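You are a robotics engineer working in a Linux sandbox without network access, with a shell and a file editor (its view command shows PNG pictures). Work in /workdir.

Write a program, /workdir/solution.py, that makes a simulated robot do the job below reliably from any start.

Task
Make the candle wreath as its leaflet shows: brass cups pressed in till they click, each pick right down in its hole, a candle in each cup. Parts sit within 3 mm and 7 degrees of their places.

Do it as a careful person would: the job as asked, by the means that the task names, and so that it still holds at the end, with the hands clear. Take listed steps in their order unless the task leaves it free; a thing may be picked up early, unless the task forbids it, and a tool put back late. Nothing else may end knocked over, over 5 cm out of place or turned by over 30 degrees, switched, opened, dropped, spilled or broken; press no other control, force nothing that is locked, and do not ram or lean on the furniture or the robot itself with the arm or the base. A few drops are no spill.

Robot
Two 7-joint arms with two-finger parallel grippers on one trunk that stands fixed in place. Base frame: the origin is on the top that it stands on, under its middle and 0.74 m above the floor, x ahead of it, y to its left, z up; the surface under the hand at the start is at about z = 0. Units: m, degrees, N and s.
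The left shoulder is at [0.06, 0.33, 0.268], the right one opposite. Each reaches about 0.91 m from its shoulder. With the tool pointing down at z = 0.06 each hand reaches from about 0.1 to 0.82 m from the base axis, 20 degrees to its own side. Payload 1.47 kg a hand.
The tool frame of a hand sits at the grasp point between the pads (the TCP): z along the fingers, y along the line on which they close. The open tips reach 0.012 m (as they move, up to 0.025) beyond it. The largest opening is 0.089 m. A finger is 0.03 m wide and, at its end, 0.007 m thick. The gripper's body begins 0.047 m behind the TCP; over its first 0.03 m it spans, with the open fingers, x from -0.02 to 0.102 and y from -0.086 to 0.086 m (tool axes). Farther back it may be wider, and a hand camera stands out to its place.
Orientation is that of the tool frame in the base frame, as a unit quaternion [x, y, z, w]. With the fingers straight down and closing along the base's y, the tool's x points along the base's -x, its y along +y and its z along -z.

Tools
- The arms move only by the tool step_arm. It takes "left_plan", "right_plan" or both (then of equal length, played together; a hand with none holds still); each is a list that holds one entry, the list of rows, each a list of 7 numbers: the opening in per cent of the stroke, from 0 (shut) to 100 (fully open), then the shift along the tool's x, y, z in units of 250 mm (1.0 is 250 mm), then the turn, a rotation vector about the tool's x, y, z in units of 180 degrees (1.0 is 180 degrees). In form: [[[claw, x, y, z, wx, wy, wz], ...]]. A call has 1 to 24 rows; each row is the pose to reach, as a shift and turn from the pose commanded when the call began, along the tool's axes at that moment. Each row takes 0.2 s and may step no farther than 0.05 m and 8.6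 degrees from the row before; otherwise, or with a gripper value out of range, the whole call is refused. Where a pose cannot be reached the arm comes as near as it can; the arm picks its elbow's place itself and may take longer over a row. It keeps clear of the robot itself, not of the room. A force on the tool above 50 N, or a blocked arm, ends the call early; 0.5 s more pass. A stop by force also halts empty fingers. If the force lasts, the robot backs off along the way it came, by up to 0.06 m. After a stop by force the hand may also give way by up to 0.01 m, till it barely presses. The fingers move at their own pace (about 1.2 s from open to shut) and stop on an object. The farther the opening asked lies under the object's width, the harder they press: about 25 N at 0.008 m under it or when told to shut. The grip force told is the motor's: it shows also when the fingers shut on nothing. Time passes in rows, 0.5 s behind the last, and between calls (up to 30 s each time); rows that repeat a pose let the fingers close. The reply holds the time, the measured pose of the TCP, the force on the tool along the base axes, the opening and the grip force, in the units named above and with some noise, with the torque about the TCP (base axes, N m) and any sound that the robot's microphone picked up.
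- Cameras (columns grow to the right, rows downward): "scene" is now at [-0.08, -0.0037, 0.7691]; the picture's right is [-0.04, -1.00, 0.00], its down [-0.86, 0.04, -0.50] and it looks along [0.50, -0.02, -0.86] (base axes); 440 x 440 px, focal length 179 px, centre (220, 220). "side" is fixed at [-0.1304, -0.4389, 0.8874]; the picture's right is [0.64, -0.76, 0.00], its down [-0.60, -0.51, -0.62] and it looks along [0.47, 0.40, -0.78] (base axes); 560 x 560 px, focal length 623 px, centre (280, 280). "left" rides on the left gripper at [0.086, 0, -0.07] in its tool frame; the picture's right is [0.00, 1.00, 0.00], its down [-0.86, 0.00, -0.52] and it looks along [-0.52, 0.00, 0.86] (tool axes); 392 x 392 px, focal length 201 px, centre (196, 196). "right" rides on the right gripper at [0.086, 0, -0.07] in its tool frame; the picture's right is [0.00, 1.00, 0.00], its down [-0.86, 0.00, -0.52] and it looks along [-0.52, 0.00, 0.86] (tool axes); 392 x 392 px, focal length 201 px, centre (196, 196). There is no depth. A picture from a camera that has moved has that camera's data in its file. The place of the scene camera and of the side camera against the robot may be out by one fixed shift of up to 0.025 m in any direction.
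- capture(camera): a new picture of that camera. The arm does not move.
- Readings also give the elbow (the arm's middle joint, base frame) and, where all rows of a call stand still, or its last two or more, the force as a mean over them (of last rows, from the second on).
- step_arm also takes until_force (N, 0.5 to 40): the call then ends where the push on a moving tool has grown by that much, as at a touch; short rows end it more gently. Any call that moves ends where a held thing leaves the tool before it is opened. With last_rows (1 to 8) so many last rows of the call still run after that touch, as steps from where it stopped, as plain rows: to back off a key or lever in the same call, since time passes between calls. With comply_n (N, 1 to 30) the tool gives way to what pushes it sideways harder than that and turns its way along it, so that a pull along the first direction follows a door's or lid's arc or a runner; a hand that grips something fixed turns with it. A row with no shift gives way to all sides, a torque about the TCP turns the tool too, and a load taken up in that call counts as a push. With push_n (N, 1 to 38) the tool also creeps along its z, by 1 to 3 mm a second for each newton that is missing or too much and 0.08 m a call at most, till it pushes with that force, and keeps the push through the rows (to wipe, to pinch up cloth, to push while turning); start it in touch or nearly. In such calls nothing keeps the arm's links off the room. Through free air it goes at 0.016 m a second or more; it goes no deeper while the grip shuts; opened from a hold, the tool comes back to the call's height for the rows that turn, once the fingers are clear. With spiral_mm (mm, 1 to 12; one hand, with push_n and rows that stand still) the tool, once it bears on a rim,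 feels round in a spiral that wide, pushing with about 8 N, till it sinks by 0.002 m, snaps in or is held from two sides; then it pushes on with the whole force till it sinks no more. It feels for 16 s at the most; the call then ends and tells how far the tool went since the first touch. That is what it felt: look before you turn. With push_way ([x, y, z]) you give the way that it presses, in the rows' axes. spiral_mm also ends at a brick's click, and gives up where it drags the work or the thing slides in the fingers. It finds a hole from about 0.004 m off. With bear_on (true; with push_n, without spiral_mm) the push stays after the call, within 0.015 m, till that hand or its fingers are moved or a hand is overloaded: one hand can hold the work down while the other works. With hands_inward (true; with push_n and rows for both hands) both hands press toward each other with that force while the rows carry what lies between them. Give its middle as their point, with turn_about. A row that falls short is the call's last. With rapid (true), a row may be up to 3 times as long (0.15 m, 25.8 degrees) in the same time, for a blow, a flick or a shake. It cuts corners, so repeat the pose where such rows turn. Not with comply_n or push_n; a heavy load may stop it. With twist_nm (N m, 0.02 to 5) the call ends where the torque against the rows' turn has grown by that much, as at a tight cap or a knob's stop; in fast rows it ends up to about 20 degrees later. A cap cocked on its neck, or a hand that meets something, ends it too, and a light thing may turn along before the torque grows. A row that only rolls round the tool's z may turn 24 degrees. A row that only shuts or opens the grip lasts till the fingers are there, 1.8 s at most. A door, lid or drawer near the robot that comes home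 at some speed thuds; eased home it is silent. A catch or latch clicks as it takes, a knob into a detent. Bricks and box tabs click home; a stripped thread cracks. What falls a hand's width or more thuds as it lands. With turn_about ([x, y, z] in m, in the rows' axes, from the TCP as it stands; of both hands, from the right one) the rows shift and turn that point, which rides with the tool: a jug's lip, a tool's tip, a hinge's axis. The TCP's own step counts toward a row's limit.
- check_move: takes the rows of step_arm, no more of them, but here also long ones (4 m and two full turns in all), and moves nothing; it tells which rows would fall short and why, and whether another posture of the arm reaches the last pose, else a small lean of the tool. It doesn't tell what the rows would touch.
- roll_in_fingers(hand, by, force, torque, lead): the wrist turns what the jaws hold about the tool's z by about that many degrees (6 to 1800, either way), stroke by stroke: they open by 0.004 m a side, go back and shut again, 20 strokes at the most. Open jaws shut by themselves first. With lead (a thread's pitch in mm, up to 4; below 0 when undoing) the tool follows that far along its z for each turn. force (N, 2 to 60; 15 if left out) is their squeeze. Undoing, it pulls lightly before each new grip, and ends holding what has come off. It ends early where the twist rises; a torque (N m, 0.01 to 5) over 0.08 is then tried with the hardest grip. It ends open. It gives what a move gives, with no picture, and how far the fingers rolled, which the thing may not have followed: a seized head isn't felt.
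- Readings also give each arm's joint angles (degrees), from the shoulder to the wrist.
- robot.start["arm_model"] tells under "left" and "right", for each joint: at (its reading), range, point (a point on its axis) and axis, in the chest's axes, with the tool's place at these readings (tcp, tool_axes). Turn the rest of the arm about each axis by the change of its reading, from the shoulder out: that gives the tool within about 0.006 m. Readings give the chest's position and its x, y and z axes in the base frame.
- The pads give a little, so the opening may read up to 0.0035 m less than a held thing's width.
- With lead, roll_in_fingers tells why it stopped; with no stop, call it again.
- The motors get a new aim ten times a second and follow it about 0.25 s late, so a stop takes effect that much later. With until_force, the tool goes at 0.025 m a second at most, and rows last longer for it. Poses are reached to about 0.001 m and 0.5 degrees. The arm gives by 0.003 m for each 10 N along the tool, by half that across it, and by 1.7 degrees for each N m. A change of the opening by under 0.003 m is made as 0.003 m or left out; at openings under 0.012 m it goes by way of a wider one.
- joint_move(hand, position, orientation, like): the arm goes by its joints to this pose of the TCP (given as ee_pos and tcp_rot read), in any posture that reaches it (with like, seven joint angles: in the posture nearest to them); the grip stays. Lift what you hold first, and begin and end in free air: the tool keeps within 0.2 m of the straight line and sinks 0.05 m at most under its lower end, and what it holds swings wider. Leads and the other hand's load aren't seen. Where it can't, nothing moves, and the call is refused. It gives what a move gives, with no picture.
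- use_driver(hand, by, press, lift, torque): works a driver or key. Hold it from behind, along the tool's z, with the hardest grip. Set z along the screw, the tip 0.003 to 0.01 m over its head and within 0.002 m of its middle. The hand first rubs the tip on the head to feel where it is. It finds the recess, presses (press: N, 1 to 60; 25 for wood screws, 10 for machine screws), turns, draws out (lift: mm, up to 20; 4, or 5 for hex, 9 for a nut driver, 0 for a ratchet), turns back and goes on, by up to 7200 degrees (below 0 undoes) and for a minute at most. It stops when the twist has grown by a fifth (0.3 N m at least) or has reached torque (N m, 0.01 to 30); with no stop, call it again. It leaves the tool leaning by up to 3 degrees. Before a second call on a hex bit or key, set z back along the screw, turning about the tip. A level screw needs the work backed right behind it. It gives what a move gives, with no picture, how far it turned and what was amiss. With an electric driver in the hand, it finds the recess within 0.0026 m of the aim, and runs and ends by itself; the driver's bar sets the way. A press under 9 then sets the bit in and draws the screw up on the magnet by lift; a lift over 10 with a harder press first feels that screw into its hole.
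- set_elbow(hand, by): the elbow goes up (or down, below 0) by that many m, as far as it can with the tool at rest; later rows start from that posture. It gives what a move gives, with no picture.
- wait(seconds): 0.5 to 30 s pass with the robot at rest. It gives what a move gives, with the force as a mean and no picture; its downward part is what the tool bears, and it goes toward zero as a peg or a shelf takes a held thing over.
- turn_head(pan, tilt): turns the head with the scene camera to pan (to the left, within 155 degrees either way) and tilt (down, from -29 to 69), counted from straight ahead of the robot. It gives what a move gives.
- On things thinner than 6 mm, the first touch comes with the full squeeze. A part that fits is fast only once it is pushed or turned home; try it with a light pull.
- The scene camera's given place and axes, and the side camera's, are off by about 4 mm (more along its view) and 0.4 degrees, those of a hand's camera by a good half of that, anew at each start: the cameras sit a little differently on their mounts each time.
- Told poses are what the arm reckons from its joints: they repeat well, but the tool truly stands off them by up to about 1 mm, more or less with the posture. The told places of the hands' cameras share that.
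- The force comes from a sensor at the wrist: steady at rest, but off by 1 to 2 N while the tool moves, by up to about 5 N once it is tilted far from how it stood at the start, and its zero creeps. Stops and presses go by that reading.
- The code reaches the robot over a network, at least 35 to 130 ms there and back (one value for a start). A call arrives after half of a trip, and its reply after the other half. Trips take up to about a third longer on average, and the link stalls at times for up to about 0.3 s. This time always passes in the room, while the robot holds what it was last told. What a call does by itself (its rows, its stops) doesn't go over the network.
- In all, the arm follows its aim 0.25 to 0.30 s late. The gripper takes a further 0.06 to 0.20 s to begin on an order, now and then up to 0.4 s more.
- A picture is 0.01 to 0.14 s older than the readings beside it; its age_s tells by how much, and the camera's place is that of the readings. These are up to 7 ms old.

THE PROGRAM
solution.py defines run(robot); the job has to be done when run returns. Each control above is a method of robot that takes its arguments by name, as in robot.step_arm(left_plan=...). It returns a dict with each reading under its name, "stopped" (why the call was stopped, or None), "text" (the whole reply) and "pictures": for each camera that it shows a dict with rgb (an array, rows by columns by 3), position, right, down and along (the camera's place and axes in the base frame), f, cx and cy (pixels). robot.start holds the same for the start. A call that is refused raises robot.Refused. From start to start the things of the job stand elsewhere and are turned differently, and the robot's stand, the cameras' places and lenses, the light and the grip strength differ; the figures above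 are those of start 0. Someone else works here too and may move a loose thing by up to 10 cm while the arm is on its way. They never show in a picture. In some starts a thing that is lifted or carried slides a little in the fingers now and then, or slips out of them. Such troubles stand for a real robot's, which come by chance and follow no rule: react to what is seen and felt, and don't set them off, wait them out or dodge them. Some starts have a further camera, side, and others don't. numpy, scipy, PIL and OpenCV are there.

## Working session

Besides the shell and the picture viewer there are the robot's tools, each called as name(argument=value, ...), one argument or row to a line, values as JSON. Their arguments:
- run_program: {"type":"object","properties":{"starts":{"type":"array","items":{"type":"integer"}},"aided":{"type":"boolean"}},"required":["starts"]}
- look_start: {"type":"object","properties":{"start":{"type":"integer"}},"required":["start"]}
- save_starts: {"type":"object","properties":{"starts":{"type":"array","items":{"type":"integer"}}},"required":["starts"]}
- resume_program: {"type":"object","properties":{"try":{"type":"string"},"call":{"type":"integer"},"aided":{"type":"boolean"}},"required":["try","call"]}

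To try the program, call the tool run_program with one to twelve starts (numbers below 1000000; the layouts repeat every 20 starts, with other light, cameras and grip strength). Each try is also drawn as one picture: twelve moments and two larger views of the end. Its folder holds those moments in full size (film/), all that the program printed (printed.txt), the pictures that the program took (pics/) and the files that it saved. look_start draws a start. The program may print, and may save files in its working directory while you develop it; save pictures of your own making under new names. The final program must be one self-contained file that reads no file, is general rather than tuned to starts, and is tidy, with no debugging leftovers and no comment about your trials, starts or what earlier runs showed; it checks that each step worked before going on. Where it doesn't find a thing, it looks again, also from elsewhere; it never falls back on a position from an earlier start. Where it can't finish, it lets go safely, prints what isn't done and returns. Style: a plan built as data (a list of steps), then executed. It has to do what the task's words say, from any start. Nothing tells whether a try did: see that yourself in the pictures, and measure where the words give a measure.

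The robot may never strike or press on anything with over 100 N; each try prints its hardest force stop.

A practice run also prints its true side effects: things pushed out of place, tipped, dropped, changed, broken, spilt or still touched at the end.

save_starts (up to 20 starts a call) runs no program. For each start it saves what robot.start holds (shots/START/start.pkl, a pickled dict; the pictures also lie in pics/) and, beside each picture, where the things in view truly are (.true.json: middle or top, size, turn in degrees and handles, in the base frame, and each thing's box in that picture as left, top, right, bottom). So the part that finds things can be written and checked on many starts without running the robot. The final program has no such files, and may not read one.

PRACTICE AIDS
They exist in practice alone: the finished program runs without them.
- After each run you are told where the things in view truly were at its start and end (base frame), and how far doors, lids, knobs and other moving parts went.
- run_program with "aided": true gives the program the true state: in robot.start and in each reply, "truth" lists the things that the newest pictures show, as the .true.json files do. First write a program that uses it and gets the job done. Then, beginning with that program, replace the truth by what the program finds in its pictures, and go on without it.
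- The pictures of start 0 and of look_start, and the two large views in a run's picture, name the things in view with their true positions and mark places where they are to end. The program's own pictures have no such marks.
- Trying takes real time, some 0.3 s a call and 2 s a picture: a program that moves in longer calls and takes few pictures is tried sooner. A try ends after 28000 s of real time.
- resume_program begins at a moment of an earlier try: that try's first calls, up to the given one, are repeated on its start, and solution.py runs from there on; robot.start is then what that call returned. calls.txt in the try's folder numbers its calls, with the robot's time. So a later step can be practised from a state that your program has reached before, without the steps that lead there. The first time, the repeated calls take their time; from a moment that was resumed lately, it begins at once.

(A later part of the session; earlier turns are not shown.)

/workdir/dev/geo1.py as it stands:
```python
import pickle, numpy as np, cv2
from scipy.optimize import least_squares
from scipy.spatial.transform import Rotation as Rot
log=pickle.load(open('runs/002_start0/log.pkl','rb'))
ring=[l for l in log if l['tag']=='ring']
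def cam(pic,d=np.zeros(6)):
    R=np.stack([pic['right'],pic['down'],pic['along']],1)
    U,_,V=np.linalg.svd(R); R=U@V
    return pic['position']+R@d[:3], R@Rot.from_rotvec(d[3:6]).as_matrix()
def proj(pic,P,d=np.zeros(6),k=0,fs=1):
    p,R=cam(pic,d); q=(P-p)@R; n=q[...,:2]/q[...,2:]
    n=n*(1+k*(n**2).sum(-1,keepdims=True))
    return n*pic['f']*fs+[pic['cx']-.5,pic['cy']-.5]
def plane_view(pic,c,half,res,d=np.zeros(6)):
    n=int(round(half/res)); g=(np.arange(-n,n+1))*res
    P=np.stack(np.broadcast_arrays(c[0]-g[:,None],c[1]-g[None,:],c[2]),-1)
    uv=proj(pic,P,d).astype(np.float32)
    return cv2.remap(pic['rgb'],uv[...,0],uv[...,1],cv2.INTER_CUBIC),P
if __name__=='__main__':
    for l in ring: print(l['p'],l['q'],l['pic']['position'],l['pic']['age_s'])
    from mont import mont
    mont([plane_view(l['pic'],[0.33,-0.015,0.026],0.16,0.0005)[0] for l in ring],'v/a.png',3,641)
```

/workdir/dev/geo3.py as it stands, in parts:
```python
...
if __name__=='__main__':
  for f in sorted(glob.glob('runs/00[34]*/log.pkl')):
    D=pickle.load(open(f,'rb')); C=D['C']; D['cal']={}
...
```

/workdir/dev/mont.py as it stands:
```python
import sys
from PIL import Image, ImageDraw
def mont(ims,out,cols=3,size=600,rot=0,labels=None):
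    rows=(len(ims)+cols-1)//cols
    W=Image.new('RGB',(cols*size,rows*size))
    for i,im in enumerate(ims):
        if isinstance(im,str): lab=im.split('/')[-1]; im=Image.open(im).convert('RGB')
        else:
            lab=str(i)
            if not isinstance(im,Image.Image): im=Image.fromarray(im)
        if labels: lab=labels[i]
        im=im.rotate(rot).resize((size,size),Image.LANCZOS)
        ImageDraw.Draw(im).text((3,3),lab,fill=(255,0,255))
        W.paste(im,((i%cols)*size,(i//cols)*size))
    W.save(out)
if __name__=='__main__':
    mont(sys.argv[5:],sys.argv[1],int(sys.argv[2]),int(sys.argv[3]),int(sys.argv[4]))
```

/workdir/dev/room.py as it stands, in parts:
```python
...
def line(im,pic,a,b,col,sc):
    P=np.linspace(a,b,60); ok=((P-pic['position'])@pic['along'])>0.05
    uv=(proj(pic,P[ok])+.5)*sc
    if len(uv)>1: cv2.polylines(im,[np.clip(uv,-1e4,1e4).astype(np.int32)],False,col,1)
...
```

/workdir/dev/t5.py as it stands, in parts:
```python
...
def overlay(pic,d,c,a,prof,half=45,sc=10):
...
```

View /workdir/v/a.png

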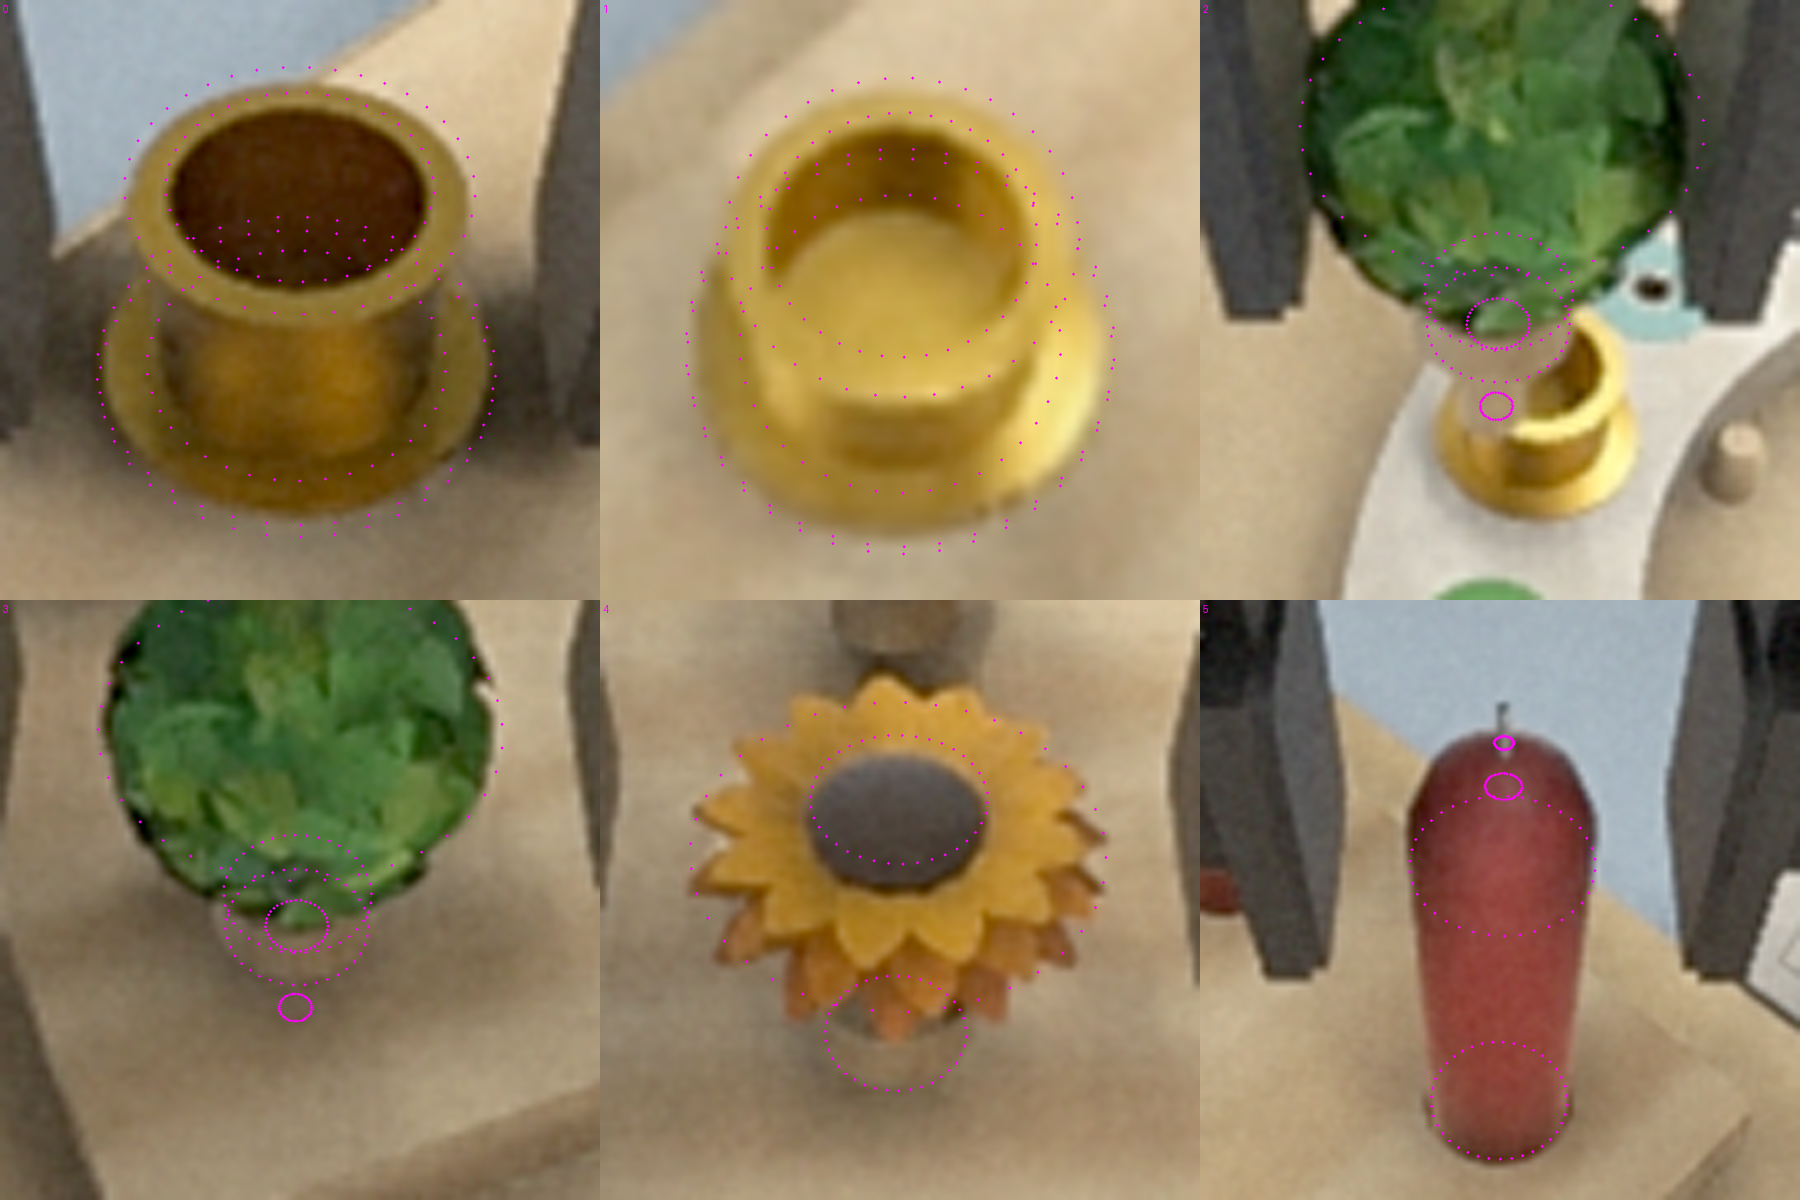

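```bash
cd /workdir; cat > dev/t6.py <<'EOF'
from t5 import *
ims=[]
for f,h,P in [('004_start8','right',[0.408,-0.178,0.021]),('004_start1','right',[0.45,-0.132,0.021]),('004_start18','left',[0.268,0.231,0.024])]:
    D=pickle.load(open(f'runs/{f}/log.pkl','rb')); d=D['cal'][h][5:]
    L=[l for l in D['log'] if l['hand']==h and l['tag']!='cups']
    for l in [L[i] for i in (1,2,5,6,7)]:
        ims.append(overlay(l['pic'],d,np.array(P),[0,0,1],[(0,0.0001)],40,6))
D=pickle.load(open(f'runs/003_start0/log.pkl','rb')); d=D['cal']['right'][5:]
for l in [l for l in D['log'] if l['hand']=='right' and l['tag']=='cups']:
    ims.append(overlay(l['pic'],d,np.array([0.278,-0.42,0.02]),[0,0,1],[(0,0.0001)],30,8))
mont(ims,'v/a.png',5,384,180)
EOF
python3 dev/t6.py
```

```text
(no output)
```

View /workdir/v/a.png

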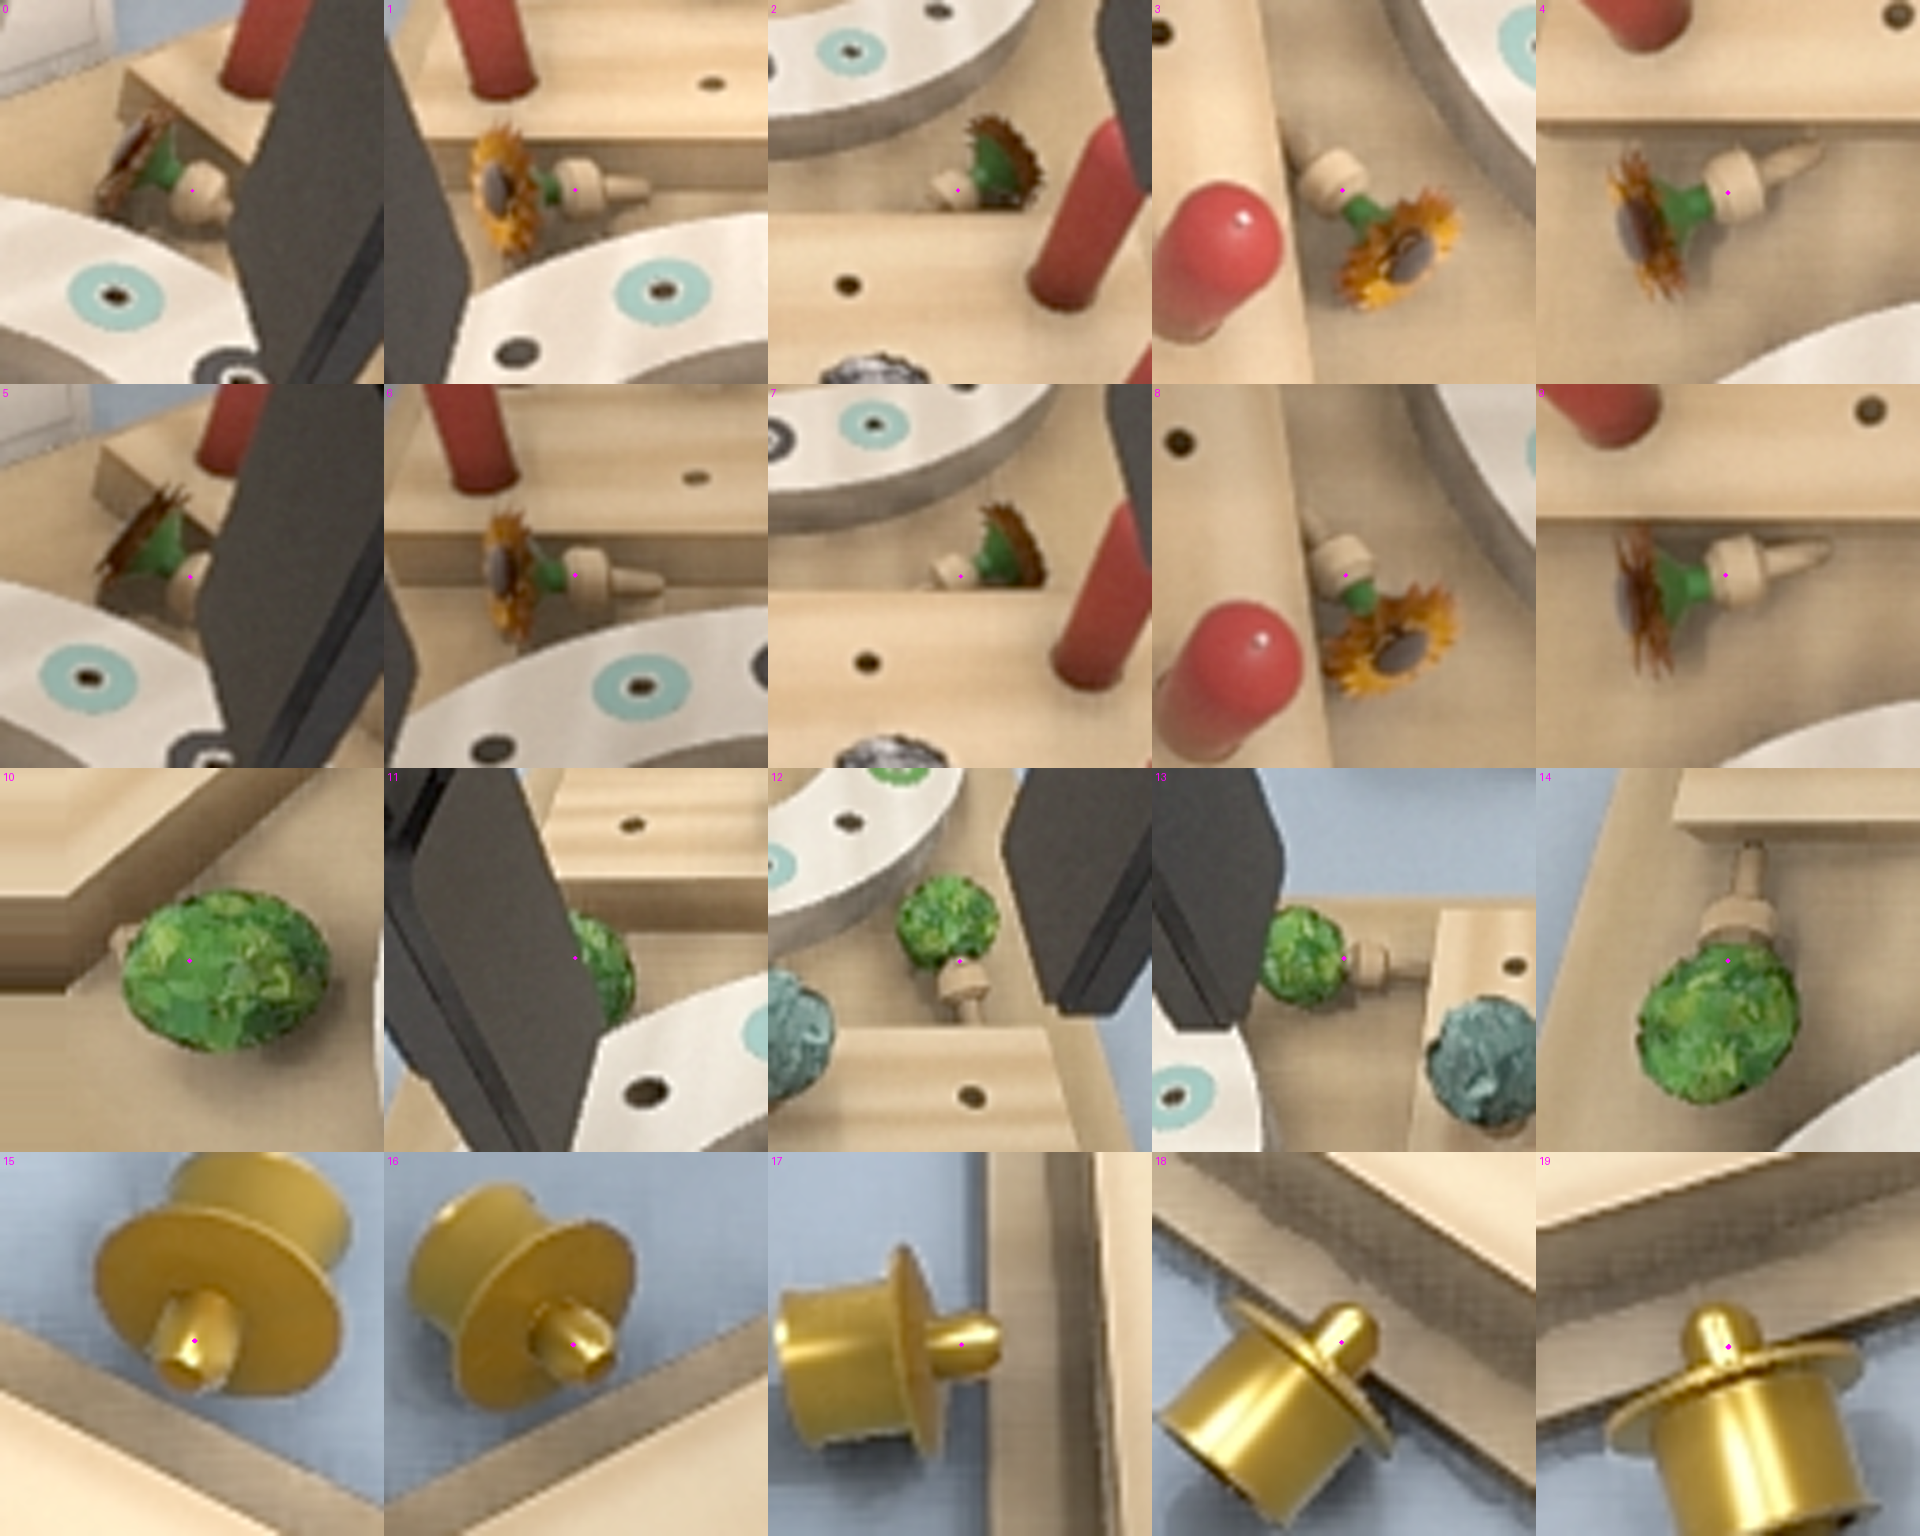

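```bash
cd /workdir; cat > dev/t7.py <<'EOF'
from geo3 import *
from mont import mont
rng=np.random.default_rng(0)
S={k:[] for k in ['brass','wood','table','box','euc','pom','sun','candle','white','finger']}
def ball(c,r,n=150):
    p=rng.normal(size=(n,3)); p*=r*rng.random((n,1))**0.5/np.linalg.norm(p,axis=1,keepdims=True); return c+p
def samp(pic,P,d):
    uv=proj(pic,P,d); u=np.abs(uv[:,0]-196); ok=(uv>2).all(1)&(uv<389).all(1)&((uv[:,1]<222)|((u<55)&(uv[:,1]<320)))
    uv=np.round(uv[ok]).astype(int); return cv2.GaussianBlur(pic['rgb'].astype(np.float32),(0,0),0.6)[uv[:,1],uv[:,0]]
for f in sorted(glob.glob('runs/00[34]*/log.pkl')):
    D=pickle.load(open(f,'rb')); C=D['C']
    for h,s in (('left',1),('right',-1)):
        d=D['cal'][h][5:]; L=[l for l in D['log'] if l['hand']==h]
        a=np.arange(32)*np.pi/16
        W=[np.median(samp(l['pic'],C+np.c_[0.13*np.cos(a),0.13*np.sin(a),0*a+0.032],d),0) for l in L if l['tag']=='ring']
        w=np.median(W,0); print(f[5:16],h,w,np.round([x[1] for x in W]))
        for l in L:
            if l['tag']=='ring': continue
            g=lambda P:samp(l['pic'],C+P*[1,s,1],d)/w
            if l['tag']=='rack':
                for k,x,y,z,r in [('box',-0.105,0.28,0.0595,0.016),('euc',-0.035,0.28,0.0595,0.016),('pom',0.035,0.28,0.0595,0.016),('candle',0.105,0.28,0.07,0.009)]: S[k].append(g(ball(np.array([x,y,z]),r)))
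                if not(s==-1 and ('start1/' in f or 'start8' in f)): S['sun'].append(g(np.c_[0.035+0.012*np.cos(a),0.21+0.012*np.sin(a),0*a+0.06]))
                S['wood'].append(g(np.c_[rng.uniform(-0.13,0.13,200),rng.uniform(0.315,0.375,200),np.full(200,0.028)]))
            else:
                S['table'].append(g(np.c_[rng.uniform(-0.13,0.13,100),rng.uniform(0.45,0.55,100),np.zeros(100)]))
                im=cv2.GaussianBlur(l['pic']['rgb'].astype(np.float32),(0,0),0.6)/w
                m=(im[...,2]<0.4*im[...,1])&(im[...,0]>im[...,1]); m=cv2.morphologyEx(m.astype(np.uint8),cv2.MORPH_CLOSE,np.ones((5,5))); m=cv2.erode(m,np.ones((5,5)))
                P=im[m>0]; S['brass'].append(P[rng.permutation(len(P))[:150]])
                S['finger'].append(im[262:280,95:105].reshape(-1,3)[::6])
col=dict(brass=(200,160,0),wood=(150,90,60),table=(60,120,255),box=(0,190,0),euc=(0,150,150),pom=(0,0,0),sun=(255,100,0),candle=(220,0,0),finger=(255,0,255))
A=np.full((800,800,3),255,np.uint8); B=A.copy()
for k in col:
    P=np.concatenate(S[k]); Lg=np.log(P+0.03); u=Lg[:,0]-Lg[:,1]; v=Lg[:,2]-Lg[:,1]
    print(k,len(P),'u',np.percentile(u,[3,25,50,75,97]),'v',np.percentile(v,[3,25,50,75,97]),'G',np.percentile(P[:,1],[3,50,97]))
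    for im,x,y in ((A,300+u*300,150-v*300),(B,780-np.clip(P[:,1],0,1.3)*580,150-v*300)):
        x=np.clip(x,0,799).astype(int); y=np.clip(y,0,799).astype(int); im[y,x]=col[k]
for t in np.arange(-2,2.1,0.5):
    for im in (A,B): cv2.line(im,(0,int(150-t*300)),(799,int(150-t*300)),(200,200,200)); cv2.putText(im,str(t),(2,int(150-t*300)),0,0.4,(0,0,0))
    cv2.line(A,(int(300+t*300),0),(int(300+t*300),799),(200,200,200)); cv2.putText(A,str(t),(int(300+t*300),790),0,0.4,(0,0,0))
mont([A,B],'v/a.png',2,800)
EOF
python3 dev/t7.py
```

```text
003_start0/ left [206.37 200.63 183.29] [201. 196. 196. 209. 208.]
003_start0/ right [217.63 209.13 192.95] [221. 193. 214. 209. 206.]
004_start1/ left [190.07 180.87 163.95] [181. 195. 177. 186. 181.]
004_start1/ right [198.36 181.82 161.48] [182. 184. 170. 182. 181.]
004_start12 left [224.35 203.43 178.62] [205. 202. 203. 188. 207.]
004_start12 right [200.04 185.35 164.24] [198. 185. 183. 193. 185.]
004_start18 left [218.94 209.23 191.6 ] [208. 198. 219. 209. 232.]
004_start18 right [231.88 219.44 200.59] [219. 220. 229. 205. 215.]
004_start2/ left [196.93 185.36 167.78] [185. 155. 183. 188. 185.]
004_start2/ right [243.25 232.02 211.77] [232. 218. 234. 251. 227.]
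004_start6/ left [214.86 196.42 173.52] [196. 218. 196. 185. 212.]
004_start6/ right [231.2  218.42 196.43] [210. 219. 224. 218. 218.]
004_start7/ left [193.74 174.46 150.54] [191. 178. 170. 170. 174.]
004_start7/ right [202.54 191.69 170.25] [200. 189. 192. 186. 200.]
004_start8/ left [217.6  205.03 181.93] [199. 196. 207. 205. 214.]
004_start8/ right [228.17 208.62 186.87] [208. 209. 216. 229. 204.]
brass 12000 u [0.15 0.25 0.33 0.42 0.66] v [-2.13 -1.57 -1.24 -1.02 -0.68] G [0.11 0.36 0.85]
wood 8204 u [0.01 0.1  0.12 0.13 0.2 ] v [-0.46 -0.22 -0.19 -0.17 -0.1 ] G [0.37 0.83 1.  ]
table 6520 u [-0.16 -0.15 -0.14 -0.13 -0.11] v [0.15 0.16 0.16 0.17 0.19] G [0.56 0.7  0.81]
box 6149 u [-0.68 -0.56 -0.49 -0.42 -0.31] v [-1.08 -0.9  -0.8  -0.71 -0.5 ] G [0.32 0.49 0.69]
euc 7200 u [-0.39 -0.35 -0.32 -0.29 -0.24] v [-0.05 -0.01  0.01  0.02  0.04] G [0.25 0.45 0.64]
pom 7200 u [-0.04 -0.02 -0.02 -0.    0.03] v [0.02 0.06 0.08 0.08 0.1 ] G [0.13 0.41 0.72]
sun 1344 u [0.26 0.32 0.34 0.36 0.38] v [-1.6  -1.34 -1.17 -1.01 -0.72] G [0.58 0.71 0.84]
candle 5024 u [0.79 0.95 1.   1.05 1.09] v [-0.19 -0.12 -0.07 -0.03  0.02] G [0.17 0.22 0.36]
finger 2400 u [-0.07 -0.03  0.01  0.05  0.09] v [-0.11 -0.03  0.02  0.07  0.11] G [0.13 0.18 0.22]
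```

View /workdir/v/a.png

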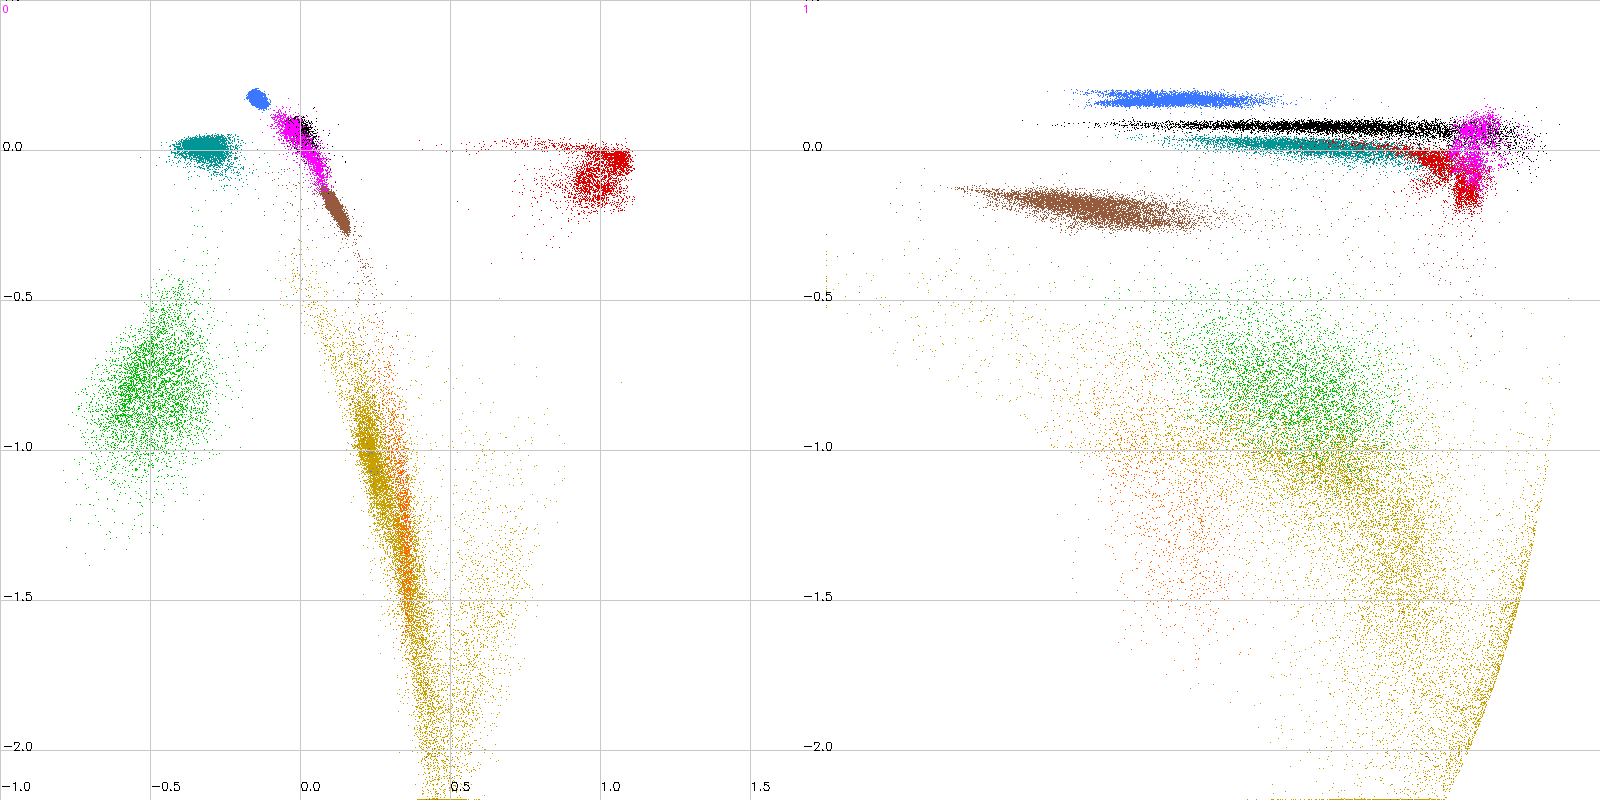

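```bash
cd /workdir; ls; ls dev runs; wc -l dev/*.py; cat dev/explore_base.py dev/kin.py dev/ex_lib.py
```

```text
dev
pics
runs
shots
solution.py
start0
v
dev:
d0_left.npy
ex2.py
ex3.py
ex_lib.py
explore_base.py
geo1.py
geo2.py
geo3.py
kin.py
mont.py
room.py
t1.py
t2.py
t3.py
t4.py
t5.py
t6.py
t7.py

runs:
002_start0
003_start0
004_start1
004_start12
004_start18
004_start2
004_start6
004_start7
004_start8
005_start0
   38 dev/ex2.py
   41 dev/ex3.py
   23 dev/ex_lib.py
   36 dev/explore_base.py
   22 dev/geo1.py
   44 dev/geo2.py
   48 dev/geo3.py
   32 dev/kin.py
   17 dev/mont.py
   27 dev/room.py
   19 dev/t1.py
    5 dev/t2.py
   14 dev/t3.py
    8 dev/t4.py
   27 dev/t5.py
   11 dev/t6.py
   40 dev/t7.py
  452 total
import numpy as np, pickle
from scipy.spatial.transform import Rotation as Rot
DOWN = np.array([[-1.,0,0],[0,1,0],[0,0,-1]])
def Rz(a): return Rot.from_euler('z',a,degrees=True).as_matrix()
def Ry(a): return Rot.from_euler('y',a,degrees=True).as_matrix()
def Rx(a): return Rot.from_euler('x',a,degrees=True).as_matrix()
CAM=np.array([0.086,0,-0.07]); ALONG=np.array([-0.518,0,0.8555])
class Arm:
    verbose=True
    def __init__(s,robot,name):
        s.r=robot; s.n=name; s.last=robot.start; s.sync(); s.claw=100; s.log=[]
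    def meas(s):
        return np.array(s.last[s.n+'_ee_pos']), Rot.from_quat(s.last[s.n+'_tcp_rot']).as_matrix()
    def sync(s): s.p,s.R=s.meas()
    def go(s,p,R=None,claw=None,step=0.04,ang=8,hold=0,**kw):
        p=np.array(p,float); R=s.R if R is None else R
        if claw is not None: s.claw=claw
        rv=Rot.from_matrix(s.R.T@R).as_rotvec()
        n=max(1,int(np.ceil(max(np.linalg.norm(p-s.p)/step,np.degrees(np.linalg.norm(rv))/ang))))
        P=[(s.p+(p-s.p)*k/n, s.R@Rot.from_rotvec(rv*k/n).as_matrix()) for k in range(1,n+1)]+[(p,R)]*hold
        while P:
            c,P=P[:20],P[20:]
            rows=[[float(s.claw)]+list(s.R.T@(q-s.p)/0.25)+list(Rot.from_matrix(s.R.T@Q).as_rotvec()/np.pi) for q,Q in c]
            s.last=s.r.step_arm(**{s.n+'_plan':[[[float(v) for v in r] for r in rows]]},**kw)
            s.p,s.R=c[-1]
            if s.last['stopped']:
                print('STOP',s.last['stopped']); s.sync(); break
        m,M=s.meas()
        if s.verbose: print(s.n,'t',s.last['t'],'at',m.round(4),'err',((m-p)*1000).round(1),'F',s.last[s.n+'_ft_force'],'op',s.last[s.n+'_opening'],'g',s.last[s.n+'_grip_force'],[k+':'+str(v) for k,v in s.last.items() if not k.startswith(('left_','right_','chest','head','text','truth','pictures','stopped','t'))])
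        return s.last
    def look(s,target,dist,R):
        s.go(np.array(target)-R@(CAM+ALONG*dist),R,hold=1)
    def snap(s,tag):
        r=s.r.capture(camera=s.n)
        s.log.append(dict(tag=tag,pic=r['pictures'][s.n],p=r.get(s.n+'_ee_pos'),q=r.get(s.n+'_tcp_rot'),truth=r.get('truth')))
        return r
import numpy as np
from scipy.spatial.transform import Rotation as Rot
def rotm(w,a):
    x,y,z=w; c,s=np.cos(a),np.sin(a); C=1-c
    return np.array([[c+x*x*C,x*y*C-z*s,x*z*C+y*s],[y*x*C+z*s,c+y*y*C,y*z*C-x*s],[z*x*C-y*s,z*y*C+x*s,c+z*z*C]])
class Kin:
    def __init__(s,start,hand):
        m=start['arm_model'][hand]; o=np.array(start['chest position'])
        s.at=np.radians(m['at']); s.lim=np.radians(m['range']); s.P=np.array(m['point'])+o
        s.W=np.array(m['axis']); s.W/=np.linalg.norm(s.W,axis=1)[:,None]
        s.tcp=np.array(m['tcp'])+o; U,_,V=np.linalg.svd(np.array(m['tool_axes']).T); s.R0=U@V
    def fk(s,q):
        R=np.eye(3); t=np.zeros(3); P=[];W=[]
        for i in range(7):
            P.append(R@s.P[i]+t); W.append(R@s.W[i])
            r=rotm(s.W[i],q[i]-s.at[i]); t=t+R@(s.P[i]-r@s.P[i]); R=R@r
        return R@s.tcp+t,R@s.R0,np.array(P),np.array(W)
    def ik(s,p,R,q,pref=None,n=60):
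        q=q.copy()
        for it in range(n):
            t,Q,P,W=s.fk(q)
            e=np.r_[p-t,Rot.from_matrix(R@Q.T).as_rotvec()]
            J=np.r_[np.cross(W,t-P).T,W.T]
            Ji=J.T@np.linalg.inv(J@J.T+1e-5*np.eye(6))
            dq=Ji@e
            if pref is not None:
                g=np.zeros(7); g[2]=-(q[2]-pref)
                dq+=(np.eye(7)-Ji@J)@g
            m=np.abs(dq).max()
            q=np.clip(q+dq*min(1,0.4/(m+1e-12)),s.lim[:,0],s.lim[:,1])
            if m<1e-4: break
        return q,np.linalg.norm(e)
def posture(K,side,p,R):
    az=np.arctan2(p[1]-K.P[0][1],p[0]-K.P[0][0]); best=None
    psi=np.arctan2(-R[1,0],-R[0,0])
    j7=(side*(psi-az))%(2*np.pi)-np.pi
    q=np.array([-side*az,0,0,2.1,0,1.1,j7])
    return K.ik(p,R,q,pref=0,n=200)
class Arm2(Arm):
    def __init__(s,robot,n):
        super().__init__(robot,n); s.K=Kin(robot.start,n); s.side=1 if n=='left' else -1
    def jump(s,p,R):
        p=np.array(p,float); q,e=posture(s.K,s.side,p,R)
        t0=s.last['t']
        try:
            s.last=s.r.joint_move(hand=s.n,position=p.tolist(),orientation=Rot.from_matrix(R).as_quat().tolist(),like=np.degrees(q).tolist())
        except s.r.Refused as ex:
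            print('REFUSED',ex,np.degrees(q).round(1),e); return
        s.p,s.R=p,R; m,M=s.meas()
        if 0: print(s.n,'jump t',s.last['t'],'err',((m-p)*1000).round(1),np.degrees(Rot.from_matrix(M.T@R).magnitude()).round(2),'want',np.degrees(q).round(1),'got',s.last[s.n+'_joint angles'],s.last['stopped'])
    def view(s,target,dist,R,tag):
        s.jump(np.array(target)-R@(CAM+ALONG*dist),R); s.snap(tag); s.log[-1].update(hand=s.n,p=s.meas()[0],R=s.meas()[1])
def ring_true(robot):
    T=robot.start['truth']; c=[t['centre'] for t in T if t['name']=='red candle']
    ys=sorted(t[1] for t in c); return np.array([c[0][0]-0.105,(ys[0]+ys[-1])/2,0])
```

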